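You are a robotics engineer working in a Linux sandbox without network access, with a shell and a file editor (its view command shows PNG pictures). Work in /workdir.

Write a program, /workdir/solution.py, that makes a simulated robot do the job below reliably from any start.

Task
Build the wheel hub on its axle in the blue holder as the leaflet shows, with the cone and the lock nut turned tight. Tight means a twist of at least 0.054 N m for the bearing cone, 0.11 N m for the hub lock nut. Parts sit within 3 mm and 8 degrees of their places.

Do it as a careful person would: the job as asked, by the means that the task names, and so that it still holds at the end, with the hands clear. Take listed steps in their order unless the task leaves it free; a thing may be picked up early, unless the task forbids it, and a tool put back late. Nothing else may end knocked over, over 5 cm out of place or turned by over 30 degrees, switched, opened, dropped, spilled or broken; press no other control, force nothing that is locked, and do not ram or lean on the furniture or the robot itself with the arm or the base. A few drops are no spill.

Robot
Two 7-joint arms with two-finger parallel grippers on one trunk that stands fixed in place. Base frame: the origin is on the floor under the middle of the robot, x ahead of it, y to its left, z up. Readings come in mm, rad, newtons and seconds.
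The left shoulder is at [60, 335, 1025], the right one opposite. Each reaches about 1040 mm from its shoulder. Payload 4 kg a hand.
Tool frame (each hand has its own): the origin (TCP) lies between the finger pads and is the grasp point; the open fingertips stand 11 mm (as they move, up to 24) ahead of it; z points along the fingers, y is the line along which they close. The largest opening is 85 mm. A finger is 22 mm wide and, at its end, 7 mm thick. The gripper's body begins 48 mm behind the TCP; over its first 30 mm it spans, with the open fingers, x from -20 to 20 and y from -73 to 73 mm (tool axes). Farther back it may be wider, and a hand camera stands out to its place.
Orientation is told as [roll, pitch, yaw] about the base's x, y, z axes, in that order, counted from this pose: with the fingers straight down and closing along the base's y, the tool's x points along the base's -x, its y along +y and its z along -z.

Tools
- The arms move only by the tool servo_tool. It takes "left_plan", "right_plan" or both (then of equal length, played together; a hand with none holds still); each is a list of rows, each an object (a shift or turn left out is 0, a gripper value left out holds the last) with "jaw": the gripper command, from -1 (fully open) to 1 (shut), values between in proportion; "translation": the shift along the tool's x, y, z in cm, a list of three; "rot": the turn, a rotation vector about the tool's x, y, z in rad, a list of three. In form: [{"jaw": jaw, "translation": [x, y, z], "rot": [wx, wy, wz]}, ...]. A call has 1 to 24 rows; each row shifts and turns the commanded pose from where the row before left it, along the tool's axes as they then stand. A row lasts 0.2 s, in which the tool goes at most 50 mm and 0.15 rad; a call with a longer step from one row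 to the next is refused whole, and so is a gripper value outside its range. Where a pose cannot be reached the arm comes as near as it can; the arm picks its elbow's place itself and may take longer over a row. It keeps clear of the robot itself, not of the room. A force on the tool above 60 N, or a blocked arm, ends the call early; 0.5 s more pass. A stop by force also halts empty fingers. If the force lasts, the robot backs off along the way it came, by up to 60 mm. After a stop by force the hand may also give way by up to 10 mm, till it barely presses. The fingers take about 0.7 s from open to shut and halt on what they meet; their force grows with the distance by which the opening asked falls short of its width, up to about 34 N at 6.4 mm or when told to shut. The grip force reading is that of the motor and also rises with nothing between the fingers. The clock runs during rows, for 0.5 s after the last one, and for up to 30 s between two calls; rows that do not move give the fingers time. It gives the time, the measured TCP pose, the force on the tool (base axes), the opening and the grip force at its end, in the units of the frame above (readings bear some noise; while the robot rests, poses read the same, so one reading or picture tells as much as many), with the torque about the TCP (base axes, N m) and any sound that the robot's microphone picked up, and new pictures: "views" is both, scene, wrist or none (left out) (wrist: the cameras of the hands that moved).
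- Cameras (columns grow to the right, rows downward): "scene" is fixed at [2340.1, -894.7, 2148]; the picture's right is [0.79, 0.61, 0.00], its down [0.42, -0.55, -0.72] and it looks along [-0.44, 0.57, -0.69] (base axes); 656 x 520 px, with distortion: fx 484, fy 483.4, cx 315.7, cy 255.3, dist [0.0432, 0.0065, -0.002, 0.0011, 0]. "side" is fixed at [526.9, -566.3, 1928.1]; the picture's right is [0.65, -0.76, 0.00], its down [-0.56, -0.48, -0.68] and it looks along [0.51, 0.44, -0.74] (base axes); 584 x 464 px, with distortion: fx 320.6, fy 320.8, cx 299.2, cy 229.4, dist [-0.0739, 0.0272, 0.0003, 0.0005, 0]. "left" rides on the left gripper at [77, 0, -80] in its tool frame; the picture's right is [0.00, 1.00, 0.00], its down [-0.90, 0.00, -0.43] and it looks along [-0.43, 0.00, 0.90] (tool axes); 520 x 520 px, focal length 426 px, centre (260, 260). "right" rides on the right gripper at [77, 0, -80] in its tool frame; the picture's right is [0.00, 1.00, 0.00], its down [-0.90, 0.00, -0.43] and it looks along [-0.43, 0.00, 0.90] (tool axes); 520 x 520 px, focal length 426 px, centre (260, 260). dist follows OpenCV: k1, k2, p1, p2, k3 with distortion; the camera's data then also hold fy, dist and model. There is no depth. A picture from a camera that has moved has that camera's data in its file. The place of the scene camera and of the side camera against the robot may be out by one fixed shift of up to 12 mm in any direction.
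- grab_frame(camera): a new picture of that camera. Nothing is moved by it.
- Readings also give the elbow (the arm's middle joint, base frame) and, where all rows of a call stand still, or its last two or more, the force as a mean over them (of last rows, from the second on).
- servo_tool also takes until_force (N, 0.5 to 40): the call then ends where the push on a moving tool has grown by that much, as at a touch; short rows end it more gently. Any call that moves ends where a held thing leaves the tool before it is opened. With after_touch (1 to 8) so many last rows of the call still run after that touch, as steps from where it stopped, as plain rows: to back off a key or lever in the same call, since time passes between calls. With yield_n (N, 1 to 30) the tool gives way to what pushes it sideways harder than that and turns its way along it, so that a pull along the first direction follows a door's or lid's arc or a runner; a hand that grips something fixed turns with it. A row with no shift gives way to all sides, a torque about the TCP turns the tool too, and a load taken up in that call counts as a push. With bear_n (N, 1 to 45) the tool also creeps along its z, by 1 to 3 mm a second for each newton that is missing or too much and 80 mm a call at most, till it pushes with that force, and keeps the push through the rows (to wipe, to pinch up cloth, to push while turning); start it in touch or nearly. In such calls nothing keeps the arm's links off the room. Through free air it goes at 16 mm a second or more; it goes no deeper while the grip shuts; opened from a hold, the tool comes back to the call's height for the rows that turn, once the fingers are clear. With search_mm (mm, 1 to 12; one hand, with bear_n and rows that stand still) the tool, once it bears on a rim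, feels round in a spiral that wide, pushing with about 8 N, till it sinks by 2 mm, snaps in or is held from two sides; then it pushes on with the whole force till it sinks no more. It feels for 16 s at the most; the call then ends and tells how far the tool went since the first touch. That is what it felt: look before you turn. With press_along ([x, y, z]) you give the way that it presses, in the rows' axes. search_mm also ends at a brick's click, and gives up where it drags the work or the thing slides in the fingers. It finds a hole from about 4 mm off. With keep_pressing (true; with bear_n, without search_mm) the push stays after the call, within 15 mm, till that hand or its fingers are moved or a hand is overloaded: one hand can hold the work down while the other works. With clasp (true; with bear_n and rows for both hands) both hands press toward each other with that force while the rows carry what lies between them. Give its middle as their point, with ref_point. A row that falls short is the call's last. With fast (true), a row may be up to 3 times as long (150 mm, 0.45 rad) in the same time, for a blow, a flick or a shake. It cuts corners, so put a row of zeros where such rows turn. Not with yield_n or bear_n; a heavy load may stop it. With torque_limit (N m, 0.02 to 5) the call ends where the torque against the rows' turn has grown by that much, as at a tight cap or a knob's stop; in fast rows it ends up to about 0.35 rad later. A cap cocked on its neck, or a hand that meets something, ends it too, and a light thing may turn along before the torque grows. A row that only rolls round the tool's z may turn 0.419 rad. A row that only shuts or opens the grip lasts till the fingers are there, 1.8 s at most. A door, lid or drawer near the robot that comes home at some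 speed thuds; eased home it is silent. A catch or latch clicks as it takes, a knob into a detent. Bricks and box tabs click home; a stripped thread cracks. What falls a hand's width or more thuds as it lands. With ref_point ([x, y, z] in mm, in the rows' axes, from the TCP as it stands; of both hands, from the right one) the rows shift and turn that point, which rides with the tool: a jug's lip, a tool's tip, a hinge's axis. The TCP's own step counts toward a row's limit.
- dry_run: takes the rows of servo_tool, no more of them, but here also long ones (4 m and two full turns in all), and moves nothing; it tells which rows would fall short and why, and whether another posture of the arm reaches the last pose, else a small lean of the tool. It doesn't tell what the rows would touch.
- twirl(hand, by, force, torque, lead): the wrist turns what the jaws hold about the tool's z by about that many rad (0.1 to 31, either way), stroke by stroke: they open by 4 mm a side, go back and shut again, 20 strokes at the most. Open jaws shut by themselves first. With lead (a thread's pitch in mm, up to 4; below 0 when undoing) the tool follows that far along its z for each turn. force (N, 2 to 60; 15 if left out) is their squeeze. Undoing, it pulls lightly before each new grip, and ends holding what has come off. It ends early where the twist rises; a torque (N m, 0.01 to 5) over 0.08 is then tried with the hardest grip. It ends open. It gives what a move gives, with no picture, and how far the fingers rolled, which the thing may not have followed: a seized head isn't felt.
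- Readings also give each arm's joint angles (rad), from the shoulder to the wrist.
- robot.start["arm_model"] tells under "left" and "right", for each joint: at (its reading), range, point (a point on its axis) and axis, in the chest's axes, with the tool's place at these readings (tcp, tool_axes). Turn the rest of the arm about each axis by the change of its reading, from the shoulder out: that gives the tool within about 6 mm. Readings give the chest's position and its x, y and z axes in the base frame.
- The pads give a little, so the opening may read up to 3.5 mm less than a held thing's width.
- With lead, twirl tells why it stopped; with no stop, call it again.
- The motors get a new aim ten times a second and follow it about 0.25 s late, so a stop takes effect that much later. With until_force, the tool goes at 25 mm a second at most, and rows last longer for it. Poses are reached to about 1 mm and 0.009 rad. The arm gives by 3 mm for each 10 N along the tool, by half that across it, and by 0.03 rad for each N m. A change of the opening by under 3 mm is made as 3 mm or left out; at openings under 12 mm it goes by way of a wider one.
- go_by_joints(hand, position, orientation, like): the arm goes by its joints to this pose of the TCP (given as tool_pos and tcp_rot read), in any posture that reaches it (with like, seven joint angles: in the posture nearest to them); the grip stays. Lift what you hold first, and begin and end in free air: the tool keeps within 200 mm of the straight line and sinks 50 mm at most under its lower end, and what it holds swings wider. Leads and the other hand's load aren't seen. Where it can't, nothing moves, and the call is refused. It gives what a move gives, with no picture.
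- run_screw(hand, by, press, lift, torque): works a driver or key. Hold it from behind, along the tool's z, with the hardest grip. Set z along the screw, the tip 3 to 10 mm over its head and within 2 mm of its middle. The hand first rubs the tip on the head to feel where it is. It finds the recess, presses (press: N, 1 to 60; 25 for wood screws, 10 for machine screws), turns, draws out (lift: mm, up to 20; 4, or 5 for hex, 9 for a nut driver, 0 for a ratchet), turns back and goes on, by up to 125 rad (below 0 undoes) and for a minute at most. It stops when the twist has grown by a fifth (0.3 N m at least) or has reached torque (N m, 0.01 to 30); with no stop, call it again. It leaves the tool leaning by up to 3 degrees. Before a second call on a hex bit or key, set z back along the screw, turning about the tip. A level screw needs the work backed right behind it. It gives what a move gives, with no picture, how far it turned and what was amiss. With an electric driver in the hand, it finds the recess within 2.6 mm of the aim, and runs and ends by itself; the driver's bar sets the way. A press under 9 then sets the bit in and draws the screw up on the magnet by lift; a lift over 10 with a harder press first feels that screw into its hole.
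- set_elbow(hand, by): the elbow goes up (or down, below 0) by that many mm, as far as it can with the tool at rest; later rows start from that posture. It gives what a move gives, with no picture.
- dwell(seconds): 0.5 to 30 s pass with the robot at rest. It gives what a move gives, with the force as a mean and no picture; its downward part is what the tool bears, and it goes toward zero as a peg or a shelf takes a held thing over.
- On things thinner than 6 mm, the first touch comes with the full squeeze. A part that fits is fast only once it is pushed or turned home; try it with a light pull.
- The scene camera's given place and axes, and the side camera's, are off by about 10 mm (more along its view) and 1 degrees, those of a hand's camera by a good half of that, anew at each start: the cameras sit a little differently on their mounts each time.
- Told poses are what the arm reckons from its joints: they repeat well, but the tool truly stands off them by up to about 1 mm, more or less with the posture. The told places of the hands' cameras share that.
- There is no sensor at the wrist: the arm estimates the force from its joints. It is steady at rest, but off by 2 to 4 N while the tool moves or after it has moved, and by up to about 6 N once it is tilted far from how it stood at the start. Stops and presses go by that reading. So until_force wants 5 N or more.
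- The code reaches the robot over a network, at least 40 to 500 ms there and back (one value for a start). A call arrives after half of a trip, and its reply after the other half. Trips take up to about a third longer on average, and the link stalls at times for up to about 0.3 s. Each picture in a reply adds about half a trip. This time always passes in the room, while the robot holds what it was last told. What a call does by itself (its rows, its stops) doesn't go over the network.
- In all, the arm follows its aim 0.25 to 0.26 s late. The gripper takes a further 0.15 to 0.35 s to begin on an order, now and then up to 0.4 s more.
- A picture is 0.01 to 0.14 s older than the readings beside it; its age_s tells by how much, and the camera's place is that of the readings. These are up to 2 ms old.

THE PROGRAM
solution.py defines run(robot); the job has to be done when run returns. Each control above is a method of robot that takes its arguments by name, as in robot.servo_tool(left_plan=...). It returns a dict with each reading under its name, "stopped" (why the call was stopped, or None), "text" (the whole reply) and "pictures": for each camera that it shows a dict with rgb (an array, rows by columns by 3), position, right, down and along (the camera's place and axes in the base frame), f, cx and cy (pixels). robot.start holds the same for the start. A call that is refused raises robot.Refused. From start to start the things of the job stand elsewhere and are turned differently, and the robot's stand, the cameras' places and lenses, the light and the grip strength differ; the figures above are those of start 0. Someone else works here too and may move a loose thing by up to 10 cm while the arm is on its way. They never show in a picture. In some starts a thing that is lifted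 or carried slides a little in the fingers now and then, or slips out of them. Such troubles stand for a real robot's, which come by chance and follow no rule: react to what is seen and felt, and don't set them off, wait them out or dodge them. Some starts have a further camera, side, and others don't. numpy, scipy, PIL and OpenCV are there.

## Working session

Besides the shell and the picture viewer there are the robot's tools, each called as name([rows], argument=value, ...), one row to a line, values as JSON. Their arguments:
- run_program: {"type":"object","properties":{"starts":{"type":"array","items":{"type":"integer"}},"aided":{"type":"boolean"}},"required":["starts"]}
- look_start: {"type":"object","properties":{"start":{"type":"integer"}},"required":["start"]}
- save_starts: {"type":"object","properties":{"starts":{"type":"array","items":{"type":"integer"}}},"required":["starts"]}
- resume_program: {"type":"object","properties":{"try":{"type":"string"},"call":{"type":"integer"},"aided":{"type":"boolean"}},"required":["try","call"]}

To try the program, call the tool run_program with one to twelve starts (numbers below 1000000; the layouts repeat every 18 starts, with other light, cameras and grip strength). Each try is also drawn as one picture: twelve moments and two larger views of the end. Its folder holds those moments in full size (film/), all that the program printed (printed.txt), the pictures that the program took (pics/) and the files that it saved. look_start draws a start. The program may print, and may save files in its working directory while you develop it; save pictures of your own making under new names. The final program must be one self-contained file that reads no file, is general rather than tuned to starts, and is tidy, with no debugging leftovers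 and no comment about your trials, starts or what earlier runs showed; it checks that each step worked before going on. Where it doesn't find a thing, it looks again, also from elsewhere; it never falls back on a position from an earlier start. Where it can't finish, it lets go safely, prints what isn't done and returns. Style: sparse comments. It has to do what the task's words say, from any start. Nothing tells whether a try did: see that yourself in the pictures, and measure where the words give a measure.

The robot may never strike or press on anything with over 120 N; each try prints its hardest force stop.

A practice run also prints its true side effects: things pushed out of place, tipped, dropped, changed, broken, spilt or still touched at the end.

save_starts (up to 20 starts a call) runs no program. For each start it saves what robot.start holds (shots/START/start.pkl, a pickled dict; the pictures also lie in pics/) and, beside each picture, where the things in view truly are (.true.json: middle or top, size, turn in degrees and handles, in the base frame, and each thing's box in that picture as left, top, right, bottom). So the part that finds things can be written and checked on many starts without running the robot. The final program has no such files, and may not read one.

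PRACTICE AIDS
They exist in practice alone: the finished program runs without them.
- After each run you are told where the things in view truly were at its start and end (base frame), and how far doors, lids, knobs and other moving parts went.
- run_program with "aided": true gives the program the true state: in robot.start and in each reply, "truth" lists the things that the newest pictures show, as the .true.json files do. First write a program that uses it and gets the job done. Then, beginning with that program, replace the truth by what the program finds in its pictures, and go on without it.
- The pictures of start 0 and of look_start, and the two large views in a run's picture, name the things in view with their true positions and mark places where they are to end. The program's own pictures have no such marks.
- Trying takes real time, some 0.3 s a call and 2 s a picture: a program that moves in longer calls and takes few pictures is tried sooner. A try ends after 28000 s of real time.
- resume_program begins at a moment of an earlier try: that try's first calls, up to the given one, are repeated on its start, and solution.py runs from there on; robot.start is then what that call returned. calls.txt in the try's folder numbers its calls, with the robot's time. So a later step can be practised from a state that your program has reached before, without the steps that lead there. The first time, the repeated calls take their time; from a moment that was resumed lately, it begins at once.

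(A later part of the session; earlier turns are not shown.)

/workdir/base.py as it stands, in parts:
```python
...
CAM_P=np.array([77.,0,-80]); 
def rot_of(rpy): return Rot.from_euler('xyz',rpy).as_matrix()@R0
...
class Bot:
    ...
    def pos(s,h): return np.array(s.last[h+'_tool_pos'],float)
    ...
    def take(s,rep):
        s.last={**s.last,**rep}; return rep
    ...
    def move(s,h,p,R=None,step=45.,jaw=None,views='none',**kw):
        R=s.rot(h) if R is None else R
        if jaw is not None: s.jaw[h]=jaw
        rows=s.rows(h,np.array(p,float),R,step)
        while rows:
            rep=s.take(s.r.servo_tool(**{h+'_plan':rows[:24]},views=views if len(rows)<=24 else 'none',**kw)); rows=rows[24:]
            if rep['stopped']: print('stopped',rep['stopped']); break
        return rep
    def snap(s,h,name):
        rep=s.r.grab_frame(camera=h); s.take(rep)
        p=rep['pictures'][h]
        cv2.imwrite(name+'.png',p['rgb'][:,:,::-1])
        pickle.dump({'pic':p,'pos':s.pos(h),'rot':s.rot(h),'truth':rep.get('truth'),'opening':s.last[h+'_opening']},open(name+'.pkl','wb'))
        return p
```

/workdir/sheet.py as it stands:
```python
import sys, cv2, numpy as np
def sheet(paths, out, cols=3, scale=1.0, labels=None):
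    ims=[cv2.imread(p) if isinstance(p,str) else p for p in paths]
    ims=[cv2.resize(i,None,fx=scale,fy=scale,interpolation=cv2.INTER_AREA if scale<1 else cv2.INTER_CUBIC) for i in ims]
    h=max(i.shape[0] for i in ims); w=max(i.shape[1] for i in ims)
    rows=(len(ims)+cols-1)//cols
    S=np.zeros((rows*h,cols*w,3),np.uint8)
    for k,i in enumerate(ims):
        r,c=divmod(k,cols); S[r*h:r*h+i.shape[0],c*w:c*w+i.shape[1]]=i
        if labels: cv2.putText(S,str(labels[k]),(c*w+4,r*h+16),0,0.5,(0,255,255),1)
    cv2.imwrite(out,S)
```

View /workdir/v/a.png

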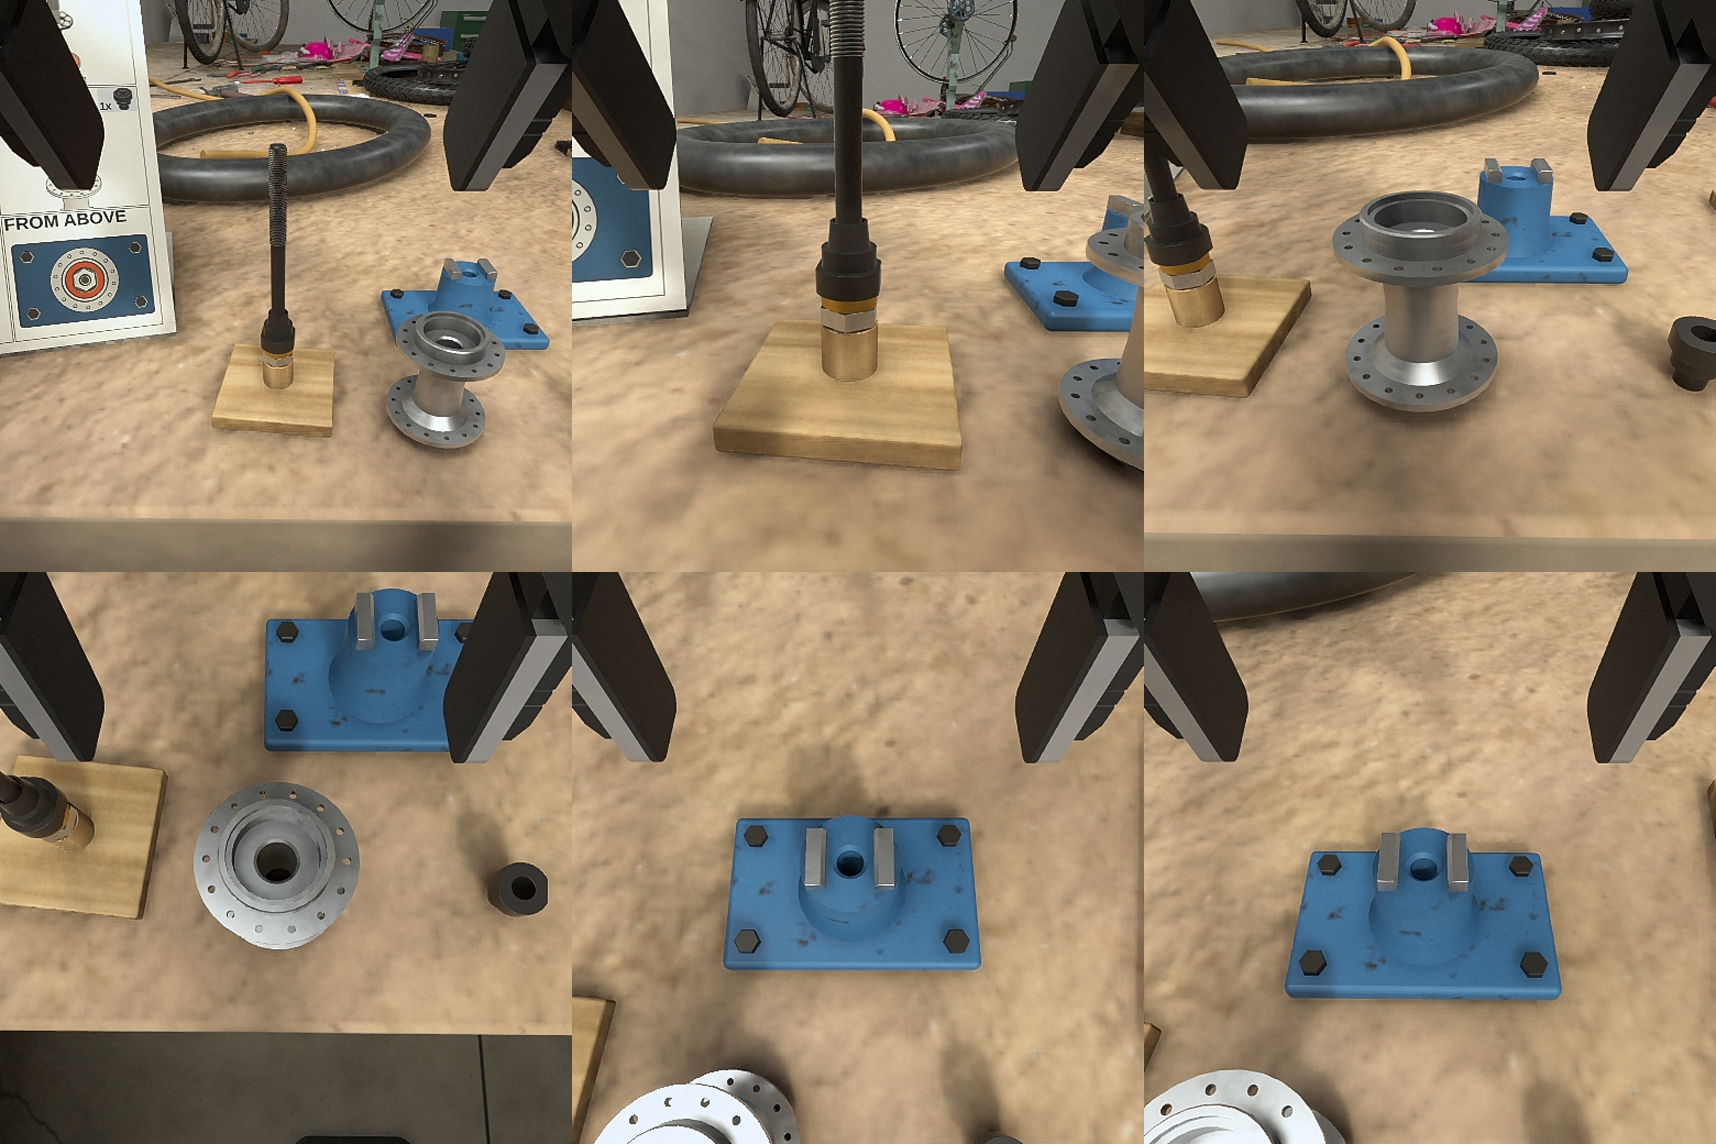

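View /workdir/v/b.png

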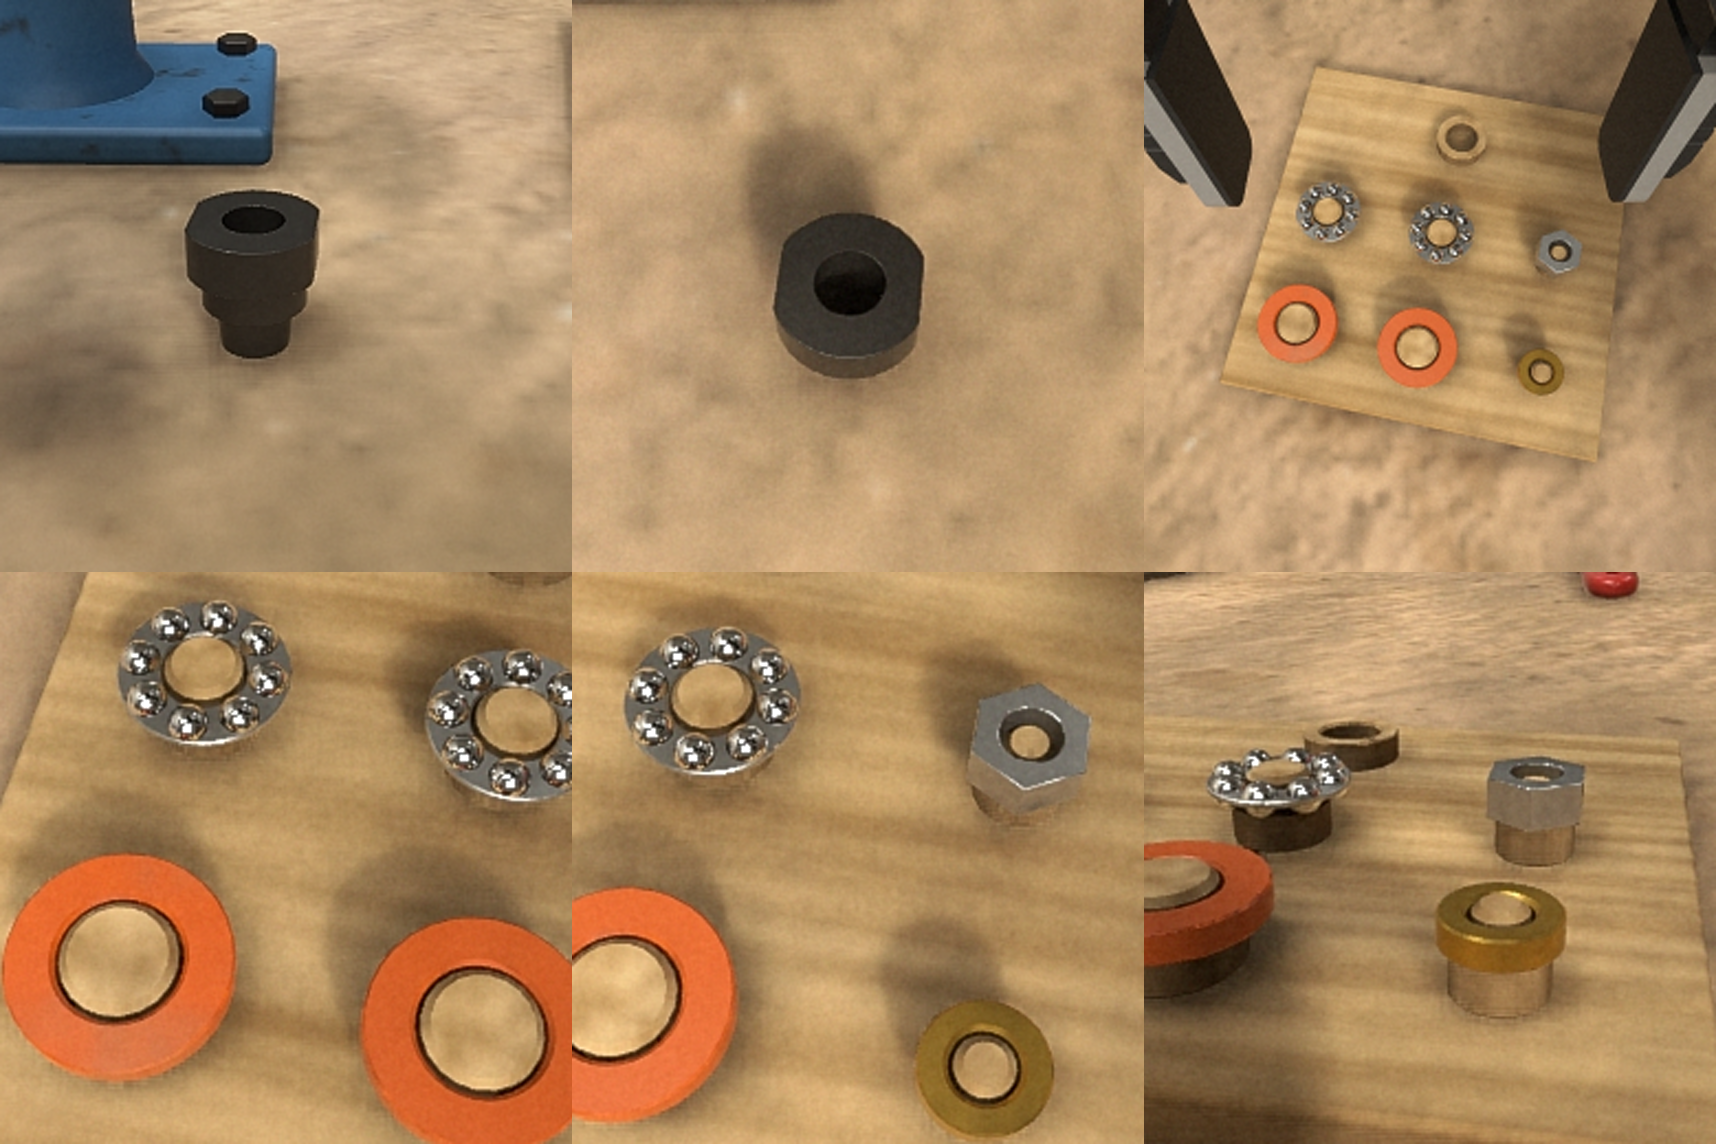

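```bash
cd /workdir; cat > e3.py <<'E'
def run(robot):
    b=Bot(robot); h='left'
    np.set_printoptions(precision=3,suppress=True)
    k=0
    for yaw,pitch,roll,d,t in [(0,0,0,260,(665,80)),(-0.9,0,0,260,(650,60)),(0.7,0,0,260,(650,80)),(-1.8,0,0,260,(640,80)),(0,0.35,0,240,(640,80)),(-0.4,-0.35,0,300,(665,80)),(-0.4,0,0.3,240,(665,80)),(-0.4,0,-0.3,240,(665,80)),(-0.4,0,0,170,(665,80))]:
        R=rot_of([roll,pitch,yaw]); look=R@np.array([-0.43,0,0.9])
        p=np.array([t[0],t[1],790.])-look*d-R@CAM_P
        rep=b.move(h,p,R); print(k,p.round(1),b.pos(h),rep[h+'_tcp_rot'],rep['left_joint angles'])
        b.snap(h,f'cal{k}');k+=1
    tgt=np.array([700,190,900.]);R=rot_of([0,0,-0.2])
    for i in range(6):
        rep=b.move(h,tgt,R); print('fix',b.pos(h)-tgt,rep[h+'_tcp_rot'],rep['clock'])
    for i in range(3):
        rep=b.take(robot.servo_tool(left_plan=[{}])); print('still',b.pos(h)-tgt,rep[h+'_tcp_rot'],rep['clock'])
    for d in [.03,.03,.03,.03,-.03,-.03,-.03,-.03,.1,.1,-.1,-.1]:
        rep=b.take(robot.servo_tool(left_plan=[{'translation':[0,d,0]}])); print('y',d,R.T@(b.pos(h)-tgt),rep[h+'_tcp_rot'])
    for d in [1,1,1,-1,-1,-1]:
        rep=b.take(robot.servo_tool(left_plan=[{'translation':[0,0,d]}])); print('z',d,R.T@(b.pos(h)-tgt),rep[h+'_tcp_rot'],rep['left_ft_force'])
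    for op,pitch in [(85,0),(45,0),(32,0),(18,0),(10,0),(0,0),(32,-0.3),(32,-0.6),(32,0.3)]:
        R=rot_of([0,pitch,-0.2]); q=np.array([730,150,795.])
        rep=b.move(h,q,R,jaw=1-2*op/85)
        rep=b.take(robot.servo_tool(left_plan=[{}]*4))
        f0=rep['left_ft_force']
        b.snap(h,f'fing{op}_{pitch}')
        rep=b.move(h,q-[0,0,45],R,step=2,until_force=6)
        print('touch',op,pitch,rep['left_opening'],b.pos(h),f0,rep['left_ft_force'],rep['stopped'],rep['clock'])
        if op==85: print(rep['text'])
        rep=b.move(h,q,R)
E
cat base.py e3.py > solution.py
```

```text
(no output)
```

run_program(starts=[3], aided=true)

```text
start 3: the program ran to its end; ended at 106 s after 90 calls; force stops 0; side effects: none; picture: runs/004_start3/film.png
truly, at the start (base frame, mm): hub axle middle [586.0, 219.0, 833.0], turned -96.0 degrees; dust ring middle [618.0, -77.0, 770.0], turned -102.0 degrees; ball cage middle [667.0, -88.0, 771.0], turned -102.0 degrees; hub shell middle [563.0, 127.0, 783.0], turned 154.0 degrees; ball cage middle [656.0, -137.0, 771.0], turned -102.0 degrees; dust ring middle [607.0, -126.0, 770.0], turned -102.0 degrees; brass spacer middle [597.0, -175.0, 770.0], turned -102.0 degrees; bearing cone middle [560.0, 26.0, 761.0], turned 83.0 degrees; hub lock nut middle [646.0, -186.0, 772.0], turned -102.0 degrees; axle block middle [586.0, 219.0, 764.0], turned -96.0 degrees; hub parts board middle [656.0, -137.0, 762.0], turned -102.0 degrees; leaflet middle [688.0, 522.0, 883.0], turned -77.0 degrees; hand brush middle [750.0, -350.0, 789.0], turned 5.0 degrees
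truly, at the end (base frame, mm): hub axle middle [586.0, 219.0, 833.0], turned -96.0 degrees; dust ring middle [618.0, -77.0, 770.0], turned -102.0 degrees; ball cage middle [667.0, -88.0, 771.0], turned -102.0 degrees; hub shell middle [563.0, 127.0, 783.0], turned 154.0 degrees; ball cage middle [656.0, -137.0, 771.0], turned -102.0 degrees; dust ring middle [607.0, -126.0, 770.0], turned -102.0 degrees; brass spacer middle [597.0, -175.0, 770.0], turned -102.0 degrees; bearing cone middle [560.0, 26.0, 761.0], turned 83.0 degrees; hub lock nut middle [646.0, -186.0, 772.0], turned -102.0 degrees; axle block middle [586.0, 219.0, 764.0], turned -96.0 degrees; hub parts board middle [656.0, -137.0, 762.0], turned -102.0 degrees; leaflet middle [688.0, 522.0, 883.0], turned -77.0 degrees; hand brush middle [750.0, -350.0, 789.0], turned 5.0 degrees
 force on the tool changed by as much as was asked; the commanded pose now lies on the row's line, as far along as the tool got
touch 32 0 32.5 [730.8 150.8 772.8] [-1.0, -3.0, 0.4] [-1.0, -0.2, 0.9] stopped in row 14 (left hand): the force on the tool changed by as much as was asked; the commanded pose now lies on the row's line, as far along as the tool got 64.5
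stopped stopped in row 15 (left hand): the force on the tool changed by as much as was asked; the commanded pose now lies on the row's line, as far along as the tool got
touch 18 0 18.5 [730.7 150.  773.6] [0.2, -1.9, -0.7] [-0.7, -1.5, 0.9] stopped in row 15 (left hand): the force on the tool changed by as much as was asked; the commanded pose now lies on the row's line, as far along as the tool got 71.5
stopped stopped in row 14 (left hand): the force on the tool changed by as much as was asked; the commanded pose now lies on the row's line, as far along as the tool got
touch 10 0 10.4 [730.  149.8 773.8] [-1.4, -3.1, -1.1] [-0.6, -2.4, 2.3] stopped in row 14 (left hand): the force on the tool changed by as much as was asked; the commanded pose now lies on the row's line, as far along as the tool got 78.2
stopped stopped in row 14 (left hand): the force on the tool changed by as much as was asked; the commanded pose now lies on the row's line, as far along as the tool got
touch 0 0 0.0 [730.3 150.5 773.5] [-1.4, -2.1, -0.5] [-0.7, -2.0, 1.2] stopped in row 14 (left hand): the force on the tool changed by as much as was asked; the commanded pose now lies on the row's line, as far along as the tool got 85.0
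stopped stopped in row 6 (left hand): the force on the tool changed by as much as was asked; the commanded pose now lies on the row's line, as far along as the tool got
touch 32 -0.3 32.0 [730.2 150.4 786.5] [-0.9, 0.0, -3.4] [-0.2, -1.3, -1.0] stopped in row 6 (left hand): the force on the tool changed by as much as was asked; the commanded pose now lies on the row's line, as far along as the tool got 90.2
stopped stopped in row 13 (left hand): the force on the tool changed by as much as was asked; the commanded pose now lies on the row's line, as far along as the tool got
touch 32 -0.6 32.0 [729.8 149.  775.2] [1.2, -0.9, -1.2] [-1.7, 0.0, 0.2] stopped in row 13 (left hand): the force on the tool changed by as much as was asked; the commanded pose now lies on the row's line, as far along as the tool got 96.6
touch 32 0.3 32.0 [719.4 151.9 774.6] [0.8, -2.2, -0.8] [0.2, -2.1, 0.9] None 104.9
```

```bash
cd /workdir; grep -v "^stopped" runs/004_start3/printed.txt | cut -c1-170 | head -70
```

```text
0 [630.2  80.  944. ] [630.2  79.3 943.7] [0.002, 0.002, 0.0] [0.227, 0.892, -0.499, 0.881, 0.386, 1.445, 2.532]
1 [628.4  87.3 944. ] [628.4  87.8 943.5] [-0.004, -0.004, -0.895] [0.028, 1.321, -1.841, 0.909, 1.529, 1.93, 3.058]
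2 [623.4  57.6 944. ] [623.7  58.1 944.3] [0.003, -0.004, 0.7] [0.086, 1.196, -1.511, 0.85, 1.251, 1.777, 1.485]
3 [647.9 113.9 944. ] [638.8  92.9 943.9] [-0.001, -0.003, -0.86] [0.033, 1.312, -1.817, 0.862, 1.525, 1.92, 3.067]
4 [662.   80.  926.7] [652.2  85.5 933.4] [-0.033, 0.208, -0.353] [0.37, 1.295, -1.52, 0.044, 1.456, 2.047, 3.056]
5 [560.  124.4 950.7] [559.8 123.4 950.7] [-0.002, -0.351, -0.398] [-0.349, 1.162, -1.761, 1.695, 1.435, 1.504, 2.135]
6 [625.2  53.2 919.9] [625.   54.4 920.4] [0.3, 0.0, -0.403] [0.246, 1.19, -1.321, 0.846, 1.368, 1.826, 2.524]
7 [656.5 127.2 919.9] [656.8 126.1 919.1] [-0.3, -0.002, -0.4] [-0.162, 1.3, -1.611, 0.827, 1.108, 1.686, 2.805]
8 [668.6  78.5 863. ] [668.4  79.2 862.9] [0.0, 0.007, -0.397] [0.068, 1.304, -1.408, 0.785, 1.265, 1.655, 2.695]
fix [-1.1 -0.7  0.2] [-0.005, -0.002, -0.201] 22.9
fix [0.8 1.1 0.5] [-0.002, -0.002, -0.201] 24.3
fix [ 0.3 -0.1 -0.2] [0.007, 0.0, -0.203] 25.1
fix [-0.8  0.1 -0.5] [-0.002, -0.002, -0.201] 25.8
fix [-0.1  0.1  0.8] [-0.002, -0.002, -0.201] 26.6
fix [ 0.2 -0.9 -0.9] [0.003, 0.007, -0.195] 27.3
still [ 0.5 -0.6 -0.3] [0.002, 0.005, -0.196] 28.1
still [ 0.5 -0.6 -0.3] [0.002, 0.005, -0.194] 28.8
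still [ 0.5 -0.6 -0.4] [0.002, 0.005, -0.194] 29.6
y 0.03 [-0.609 -0.489  0.4  ] [0.002, 0.005, -0.194]
y 0.03 [-0.253  0.766  0.3  ] [0.002, 0.005, -0.194]
y 0.03 [-0.273  0.668  0.2  ] [0.002, 0.005, -0.194]
y 0.03 [-0.273  0.668  0.3  ] [0.002, 0.005, -0.196]
y -0.03 [-0.273  0.668  0.3  ] [0.002, 0.005, -0.196]
y -0.03 [-0.273  0.668  0.3  ] [0.002, 0.005, -0.196]
y -0.03 [-0.273  0.668  0.3  ] [0.002, 0.005, -0.196]
y -0.03 [-0.295 -0.45   0.4  ] [0.002, 0.005, -0.196]
y 0.1 [-0.097  0.53   0.5  ] [0.002, 0.005, -0.194]
y 0.1 [-0.76   1.787  0.   ] [0.002, 0.005, -0.194]
y -0.1 [-0.999  0.611  0.6  ] [0.002, 0.005, -0.196]
y -0.1 [-0.197 -0.47   0.4  ] [0.002, 0.005, -0.196]
z 1 [-0.294  0.06  10.1  ] [0.002, 0.004, -0.194] [-1.9, -0.9, 0.0]
z 1 [-0.079 -0.392 20.9  ] [0.003, 0.005, -0.194] [-0.7, -1.9, 1.6]
z 1 [-0.352  0.275 30.2  ] [0.002, 0.005, -0.194] [-0.5, -2.5, 1.6]
z -1 [-0.275 -0.352 20.1  ] [0.002, 0.005, -0.196] [0.0, -1.8, -0.7]
z -1 [-0.412 -0.019 10.3  ] [0.002, 0.005, -0.194] [-1.1, -2.7, -0.4]
z -1 [-0.415 -1.038 -0.1  ] [0.002, 0.005, -0.196] [-1.7, -3.4, -0.5]
touch 85 0 85.3 [730.1 149.  760.3] [-1.5, -1.6, -0.7] [-1.2, 0.6, 0.4] stopped in row 22 (left hand): the force on the tool changed by as much as was asked; the commande
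clock: 50.6
left_tool_pos: [730.1, 149.0, 760.3]
left_tcp_rot: [0.0, -0.003, -0.206]
left_ft_force: [-1.2, 0.6, 0.4]
left_ft_torque: [0.03, -0.21, 0.18]
left_opening: 85.3
left_grip_force: 0.1
left_joint angles: [0.007, 1.461, -1.349, 0.649, 1.33, 1.524, 2.709]
left_elbow: [478.1, 338.0, 1077.0]
right_tool_pos: [468.1, -276.4, 1078.9]
right_tcp_rot: [0.0, 0.0, 0.0]
right_ft_force: [-0.2, 0.6, 0.3]
right_ft_torque: [-0.02, -0.01, -0.02]
right_opening: 85.3
right_grip_force: 0.1
right_joint angles: [-0.684, 0.602, -1.443, 1.447, 0.597, 1.6, 2.429]
right_elbow: [234.0, -486.0, 1375.0]
left joints allow a turn about the tool's z of: [0.349, -5.934]
chest position: [0.1, -0.1, 1024.8]
chest axes: [[1.0, 0.0, 0.0], [0.0, 1.0, 0.0], [0.0, 0.0, 1.0]]
head pan, tilt: [0.07, 0.846]
touch 45 0 45.2 [729.9 150.1 771.2] [1.5, -3.5, 1.0] [-1.3, -3.1, 0.1] stopped in row 15 (left hand): the force on the tool changed by as much as was asked; the commanded
touch 32 0 32.5 [730.8 150.8 772.8] [-1.0, -3.0, 0.4] [-1.0, -0.2, 0.9] stopped in row 14 (left hand): the force on the tool changed by as much as was asked; the commande
touch 18 0 18.5 [730.7 150.  773.6] [0.2, -1.9, -0.7] [-0.7, -1.5, 0.9] stopped in row 15 (left hand): the force on the tool changed by as much as was asked; the commande
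touch 10 0 10.4 [730.  149.8 773.8] [-1.4, -3.1, -1.1] [-0.6, -2.4, 2.3] stopped in row 14 (left hand): the force on the tool changed by as much as was asked; the command
touch 0 0 0.0 [730.3 150.5 773.5] [-1.4, -2.1, -0.5] [-0.7, -2.0, 1.2] stopped in row 14 (left hand): the force on the tool changed by as much as was asked; the commanded
touch 32 -0.3 32.0 [730.2 150.4 786.5] [-0.9, 0.0, -3.4] [-0.2, -1.3, -1.0] stopped in row 6 (left hand): the force on the tool changed by as much as was asked; the comma
touch 32 -0.6 32.0 [729.8 149.  775.2] [1.2, -0.9, -1.2] [-1.7, 0.0, 0.2] stopped in row 13 (left hand): the force on the tool changed by as much as was asked; the comman
touch 32 0.3 32.0 [719.4 151.9 774.6] [0.8, -2.2, -0.8] [0.2, -2.1, 0.9] None 104.9
```

```bash
cd /workdir; cat > cal0.py <<'E'
import pickle, numpy as np, cv2, sys, time
from scipy.spatial.transform import Rotation as Rot
from scipy.optimize import least_squares
from base import *
np.set_printoptions(precision=3,suppress=True)
def load(p):
    d=pickle.load(open(p,'rb')); pic=d['pic']
    d['C']=np.array(pic['position']); d['Rc']=np.array([pic['right'],pic['down'],pic['along']]).T
    return d
def proj(C,Rc,X):
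    q=(X-C)@Rc; return 260+426*q[...,:2]/q[...,2:]
def ray(Rc,uv): 
    return np.c_[(uv-260)/426,np.ones(len(uv))]@Rc.T
def calib(V,z0=750):
    # features on the bench plane, matched through a plan view
    sift=cv2.SIFT_create(1500,contrastThreshold=0.01)
    F=[]
    for d in V:
        g=cv2.cvtColor(d['pic']['rgb'],cv2.COLOR_RGB2GRAY)
        k,de=sift.detectAndCompute(g,None); uv=np.array([x.pt for x in k])
        F.append((uv,de))
    pairs=[]
    for i in range(len(V)):
        for j in range(i+1,len(V)):
            m=cv2.BFMatcher().knnMatch(F[i][1],F[j][1],k=2)
            m=[a for a,b in m if a.distance<0.7*b.distance]
            for a in m: pairs.append((i,j,*F[i][0][a.queryIdx],*F[j][0][a.trainIdx]))
    P=np.array(pairs); I=P[:,0].astype(int); J=P[:,1].astype(int)
    C0=np.array([d['C'] for d in V]); R0_=np.array([d['Rc'] for d in V])
    def geo(x):
        dR=Rot.from_rotvec(x[3:6]).as_matrix(); C=C0+R0_@x[:3]; R=R0_@dR
        a=np.einsum('nij,nj->ni',R[I],np.c_[(P[:,2:4]-260)/426,np.ones(len(P))]); b=np.einsum('nij,nj->ni',R[J],np.c_[(P[:,4:6]-260)/426,np.ones(len(P))])
        n=np.cross(a,b); nn=np.linalg.norm(n,axis=1); t=C[J]-C[I]
        s=np.einsum('ni,ni->n',np.cross(t,b),n)/nn**2
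        return np.einsum('ni,ni->n',t,n)/nn, C[I]+a*s[:,None], C[I]+a*((x[6]-C[I][:,2])/a[:,2])[:,None]-(C[J]+b*((x[6]-C[J][:,2])/b[:,2])[:,None])
    x=np.r_[np.zeros(6),z0]; e,X,dp=geo(x); ok=(np.abs(e)<15)&(np.abs(X[:,2]-760)<80)
    print(len(P),ok.sum())
    r=least_squares(lambda x:geo(x)[0][ok],x,loss='cauchy',f_scale=0.5,x_scale=[1,1,1,.003,.003,.003,1]); x=r.x
    e,X,dp=geo(x); print('epi',x,np.median(np.abs(e[ok])), np.percentile(X[ok,2],[10,25,50,75,90]))
    pl=ok&(np.abs(X[:,2]-750)<5)
    r=least_squares(lambda x:geo(x)[2][pl][:,:2].ravel(),x,loss='cauchy',f_scale=0.5,x_scale=[1,1,1,.003,.003,.003,1]); x=r.x
    e,X,dp=geo(x); print('plane',x,pl.sum(),np.median(np.abs(dp[pl][:,:2])))
    for i in range(len(V)):
        print(i,[(int((pl&(I==i)&(J==j)).sum()),np.median(dp[pl&(I==i)&(J==j)][:,:2],0).round(2).tolist()) for j in range(i+1,len(V)) if (pl&(I==i)&(J==j)).sum()>3][:4])
    return x
if __name__=='__main__':
    V=[load(f'runs/004_start3/cal{k}.pkl') for k in range(9)]
    for d in V[:3]: print(d['rot'].T@(d['C']-d['pos']), (d['rot'].T@d['Rc']).ravel())
    t=time.time(); calib(V); print(time.time()-t)
    import glob
    calib(V+[load(p) for p in glob.glob('runs/003_start3/*.pkl') if 'board' not in p and 'cone1' not in p])
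E
python3 cal0.py
```

```text
[ 76.76    0.659 -79.745] [-0.    -0.903 -0.43   1.    -0.     0.001 -0.001 -0.43   0.903]
[ 77.596   0.498 -79.614] [-0.001 -0.903 -0.429  1.    -0.001  0.001 -0.002 -0.429  0.903]
[ 76.608   0.183 -79.607] [-0.001 -0.902 -0.432  1.    -0.001  0.001 -0.002 -0.432  0.902]
8289 7815
epi [ -3.368   0.744   0.016   0.007   0.004   0.    750.   ] 0.2605490053117384 [746.439 747.919 749.059 750.506 756.998]
plane [ -3.553   0.908  -0.307   0.007   0.004  -0.    749.034] 6431 0.26658466724038377
0 [(218, [0.32, -0.13]), (300, [0.32, -0.05]), (253, [0.26, -0.16]), (260, [-0.08, -0.38])]
1 [(129, [-0.01, -0.08]), (234, [0.03, -0.05]), (255, [-0.4, -0.3]), (128, [-0.11, -0.13])]
2 [(140, [-0.05, -0.01]), (191, [-0.42, -0.28]), (43, [-0.18, -0.1]), (296, [-0.26, -0.39])]
3 [(274, [-0.38, -0.24]), (137, [-0.04, -0.03]), (173, [-0.15, -0.25]), (325, [-0.2, -0.03])]
4 [(88, [0.35, 0.18]), (210, [0.17, -0.01]), (197, [0.18, 0.13]), (193, [0.38, 0.27])]
5 [(98, [-0.08, -0.19]), (97, [-0.12, 0.04]), (66, [0.09, 0.16])]
6 [(89, [0.02, 0.15]), (148, [0.22, 0.25])]
7 [(152, [0.21, 0.11])]
8 []
1.6054515838623047
13631 12373
epi [ -3.97    0.414   0.092   0.007   0.006  -0.002 750.   ] 0.27498916671913354 [746.243 747.68  748.912 750.471 757.226]
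plane [ -4.109   0.708  -0.183   0.007   0.006  -0.002 748.846] 10156 0.28841332467038683
0 [(218, [0.37, -0.24]), (300, [0.28, -0.04]), (253, [0.29, -0.25]), (256, [-0.05, -0.43])]
1 [(129, [-0.13, 0.08]), (240, [0.02, -0.03]), (256, [-0.4, -0.26]), (128, [-0.2, -0.04])]
2 [(140, [0.07, -0.13]), (190, [-0.36, -0.37]), (43, [-0.16, -0.17]), (295, [-0.29, -0.47])]
3 [(273, [-0.36, -0.23]), (137, [-0.12, 0.03]), (173, [-0.22, -0.2]), (330, [-0.1, 0.06])]
4 [(88, [0.3, 0.23]), (210, [0.11, 0.01]), (197, [0.21, 0.24]), (184, [0.41, 0.41])]
5 [(98, [-0.09, -0.22]), (97, [0.02, 0.1]), (66, [0.2, 0.32]), (38, [0.88, -0.08])]
6 [(89, [0.17, 0.25]), (148, [0.34, 0.39]), (66, [0.17, 0.0]), (221, [0.33, -0.03])]
7 [(146, [0.18, 0.19]), (53, [0.12, -0.29]), (61, [0.25, -0.19]), (108, [-0.16, -0.34])]
8 [(64, [-0.31, -0.36]), (155, [0.02, -0.45]), (194, [-0.38, -0.46])]
9 [(13, [-0.83, 0.28]), (5, [-0.17, -0.43]), (4, [-1.08, -0.09]), (27, [0.64, 0.06])]
10 []
11 [(58, [0.05, -0.08]), (73, [-0.1, -0.32])]
12 []
13 [(194, [-0.3, -0.08])]
14 []
15 []
```

```bash
cd /workdir; cat > meas.py <<'E'
from cal0 import *
from sheet import sheet
XL=np.array([-3.7,0.8,-0.3,0.007,0.0048,-0.001])
def fix(d,x=XL):
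    d['C']=d['C']+d['Rc']@x[:3]; d['Rc']=d['Rc']@Rot.from_rotvec(x[3:6]).as_matrix(); return d
def rect(d,o,u,v,ur,vr,s=8,grid=5):
    a=np.arange(ur[0],ur[1],1/s); b=np.arange(vr[1],vr[0],-1/s)
    X=np.array(o,float)+a[None,:,None]*np.array(u,float)+b[:,None,None]*np.array(v,float)
    uv=proj(d['C'],d['Rc'],X).astype(np.float32)
    im=cv2.remap(d['pic']['rgb'][:,:,::-1].copy(),uv[...,0],uv[...,1],cv2.INTER_CUBIC)
    im=(255*(im/255.)**0.7).astype(np.uint8)
    ov=im.copy()
    for t in np.arange(np.ceil(ur[0]/grid)*grid,ur[1],grid):
        x=int(round((t-ur[0])*s)); cv2.line(ov,(x,0),(x,im.shape[0]),(0,255,0),1); cv2.putText(im,str(int(t)),(x+1,10),0,0.35,(0,0,255),1)
    for t in np.arange(np.ceil(vr[0]/grid)*grid,vr[1],grid):
        y=int(round((vr[1]-t)*s)); cv2.line(ov,(0,y),(im.shape[1],y),(0,255,0),1); cv2.putText(im,str(int(t)),(0,y-1),0,0.35,(0,0,255),1)
    return cv2.addWeighted(im,0.75,ov,0.25,0)
def side(d,c,ur,vr,s=8,grid=5):
    w=np.array([c[0],c[1],0])-d['C']; w[2]=0; w/=np.linalg.norm(w)
    return rect(d,[c[0],c[1],0],[w[1],-w[0],0],[0,0,1],ur,vr,s,grid)
def top(d,c,r,s=8,grid=5): return rect(d,c,[0,-1,0],[1,0,0],(-r,r),(-r,r),s,grid)
if __name__=='__main__':
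    L=lambda n:fix(load(f'runs/003_start3/{n}.pkl'))
    a=side(L('axle1'),(586,219),(-15,15),(755,835),10)
    b=side(L('axle0'),(586,219),(-15,15),(832,912),10)
    c=side(L('shell0'),(563,127),(-32,32),(745,825),10)
    e=side(L('cone0'),(560,26),(-15,15),(740,820),10)
    cv2.imwrite('v/a.png',np.hstack([a,b,c,e]))
    # holder bore by triangulation
    for n in ['hold0','hold1']:
        print(n,L(n)['C'])
    ims=[top(L(n),(672,80,z),25,7) for n in ['hold0','hold1','shell1'] for z in (795,)]
    ims+=[top(L('shell1'),(563,127,z),25,7) for z in (816,806)]+[top(L('shell1'),(560,26,772),25,7)]
    sheet(ims,'v/b.png',3)
E
python3 meas.py
```

```text
hold0 [607.728  76.692 959.627]
hold1 [563.866  78.101 936.622]
```

View /workdir/v/a.png

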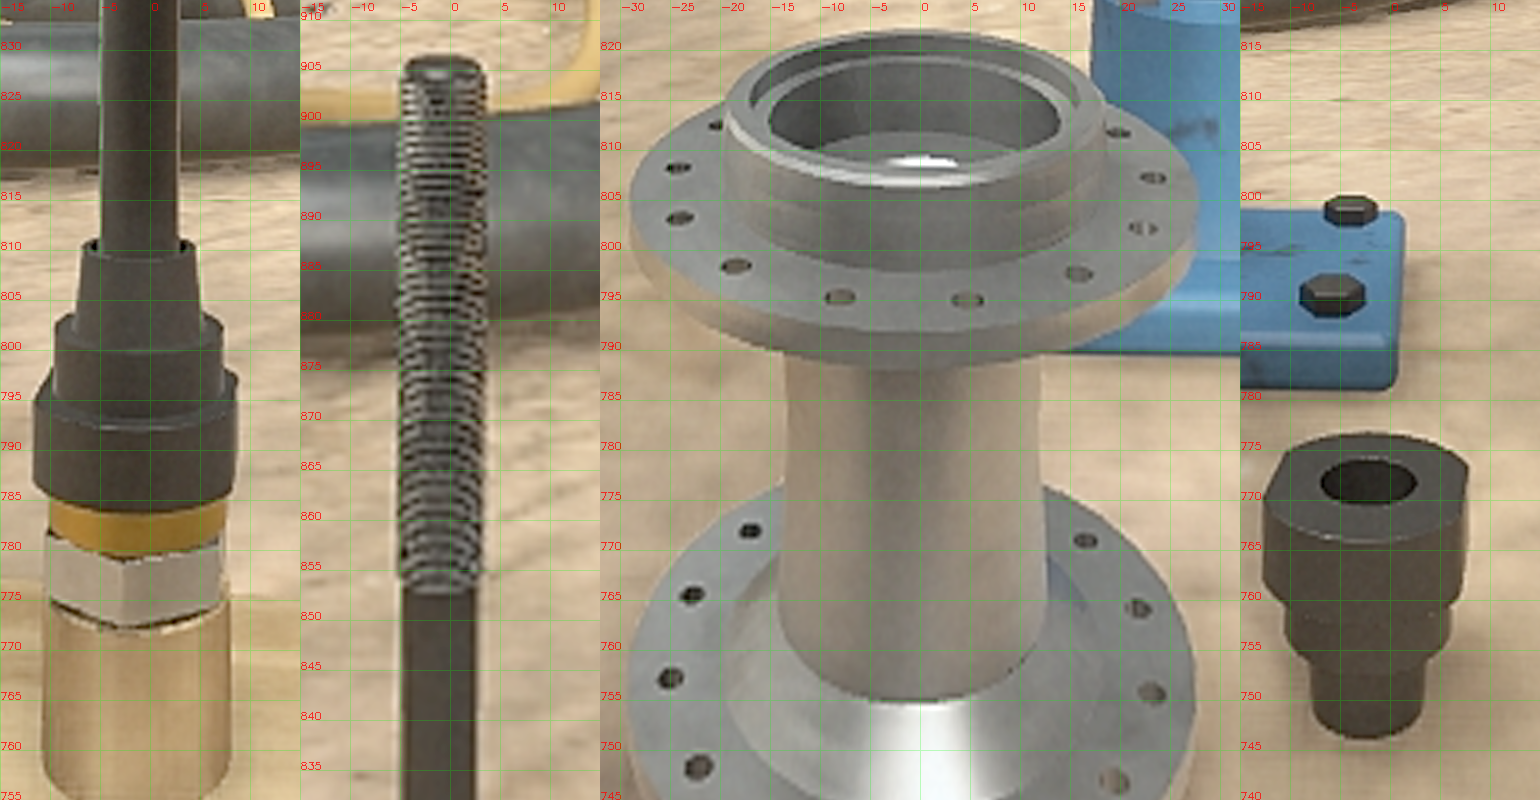

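View /workdir/v/b.png

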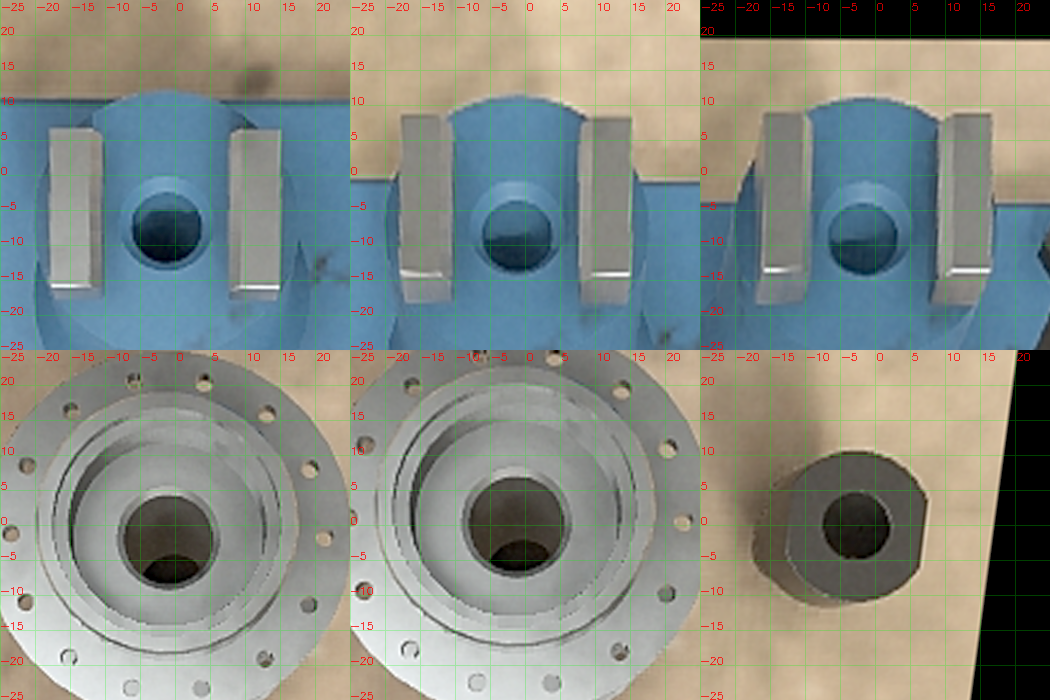

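```bash
cd /workdir; cat > m2.py <<'E'
from meas import *
ims=[]
for n in ['fing85_0','fing45_0','fing32_0','fing18_0','fing10_0','fing0_0']:
    d=load(f'runs/004_start3/{n}.pkl'); 
    Rt=d['Rc']@np.array([[0,-0.9031,-0.4295],[1,0,0],[0,-0.4295,0.9031]]).T; pt=d['C']-Rt@CAM_P
    fix(d); op=d['opening']; tip=np.interp(op,[0,10,18,32,45,85],[23.8,23.8,23.6,22.8,21.2,10.3])
    im=d['pic']['rgb'][:,:,::-1].copy(); im=(255*(im/255.)**0.6).astype(np.uint8)
    s=1 if op>80 else 2
    x0,y0=(0,0) if s==1 else (130,260)
    im=cv2.resize(im[y0:y0+520//s,x0:x0+520//s],None,fx=s,fy=s,interpolation=cv2.INTER_CUBIC)
    for sg in (-1,1):
        for x in (-11,11):
            for y in (op/2,op/2+7):
                for z in (tip,tip-10,tip-20,tip-37.5):
                    u=(proj(d['C'],d['Rc'],pt+Rt@np.array([x,sg*y,z]))-[x0,y0]+0.5)*s-0.5
                    cv2.circle(im,(int(u[0]*16),int(u[1]*16)),24,(0,0,255) if x>0 else (0,255,0),-1,cv2.LINE_AA,4)
    ims.append(im); print(op)
sheet(ims,'v/a.png',3)
E
python3 m2.py
```

```text
85.3
45.2
32.5
18.5
10.4
0.0
```

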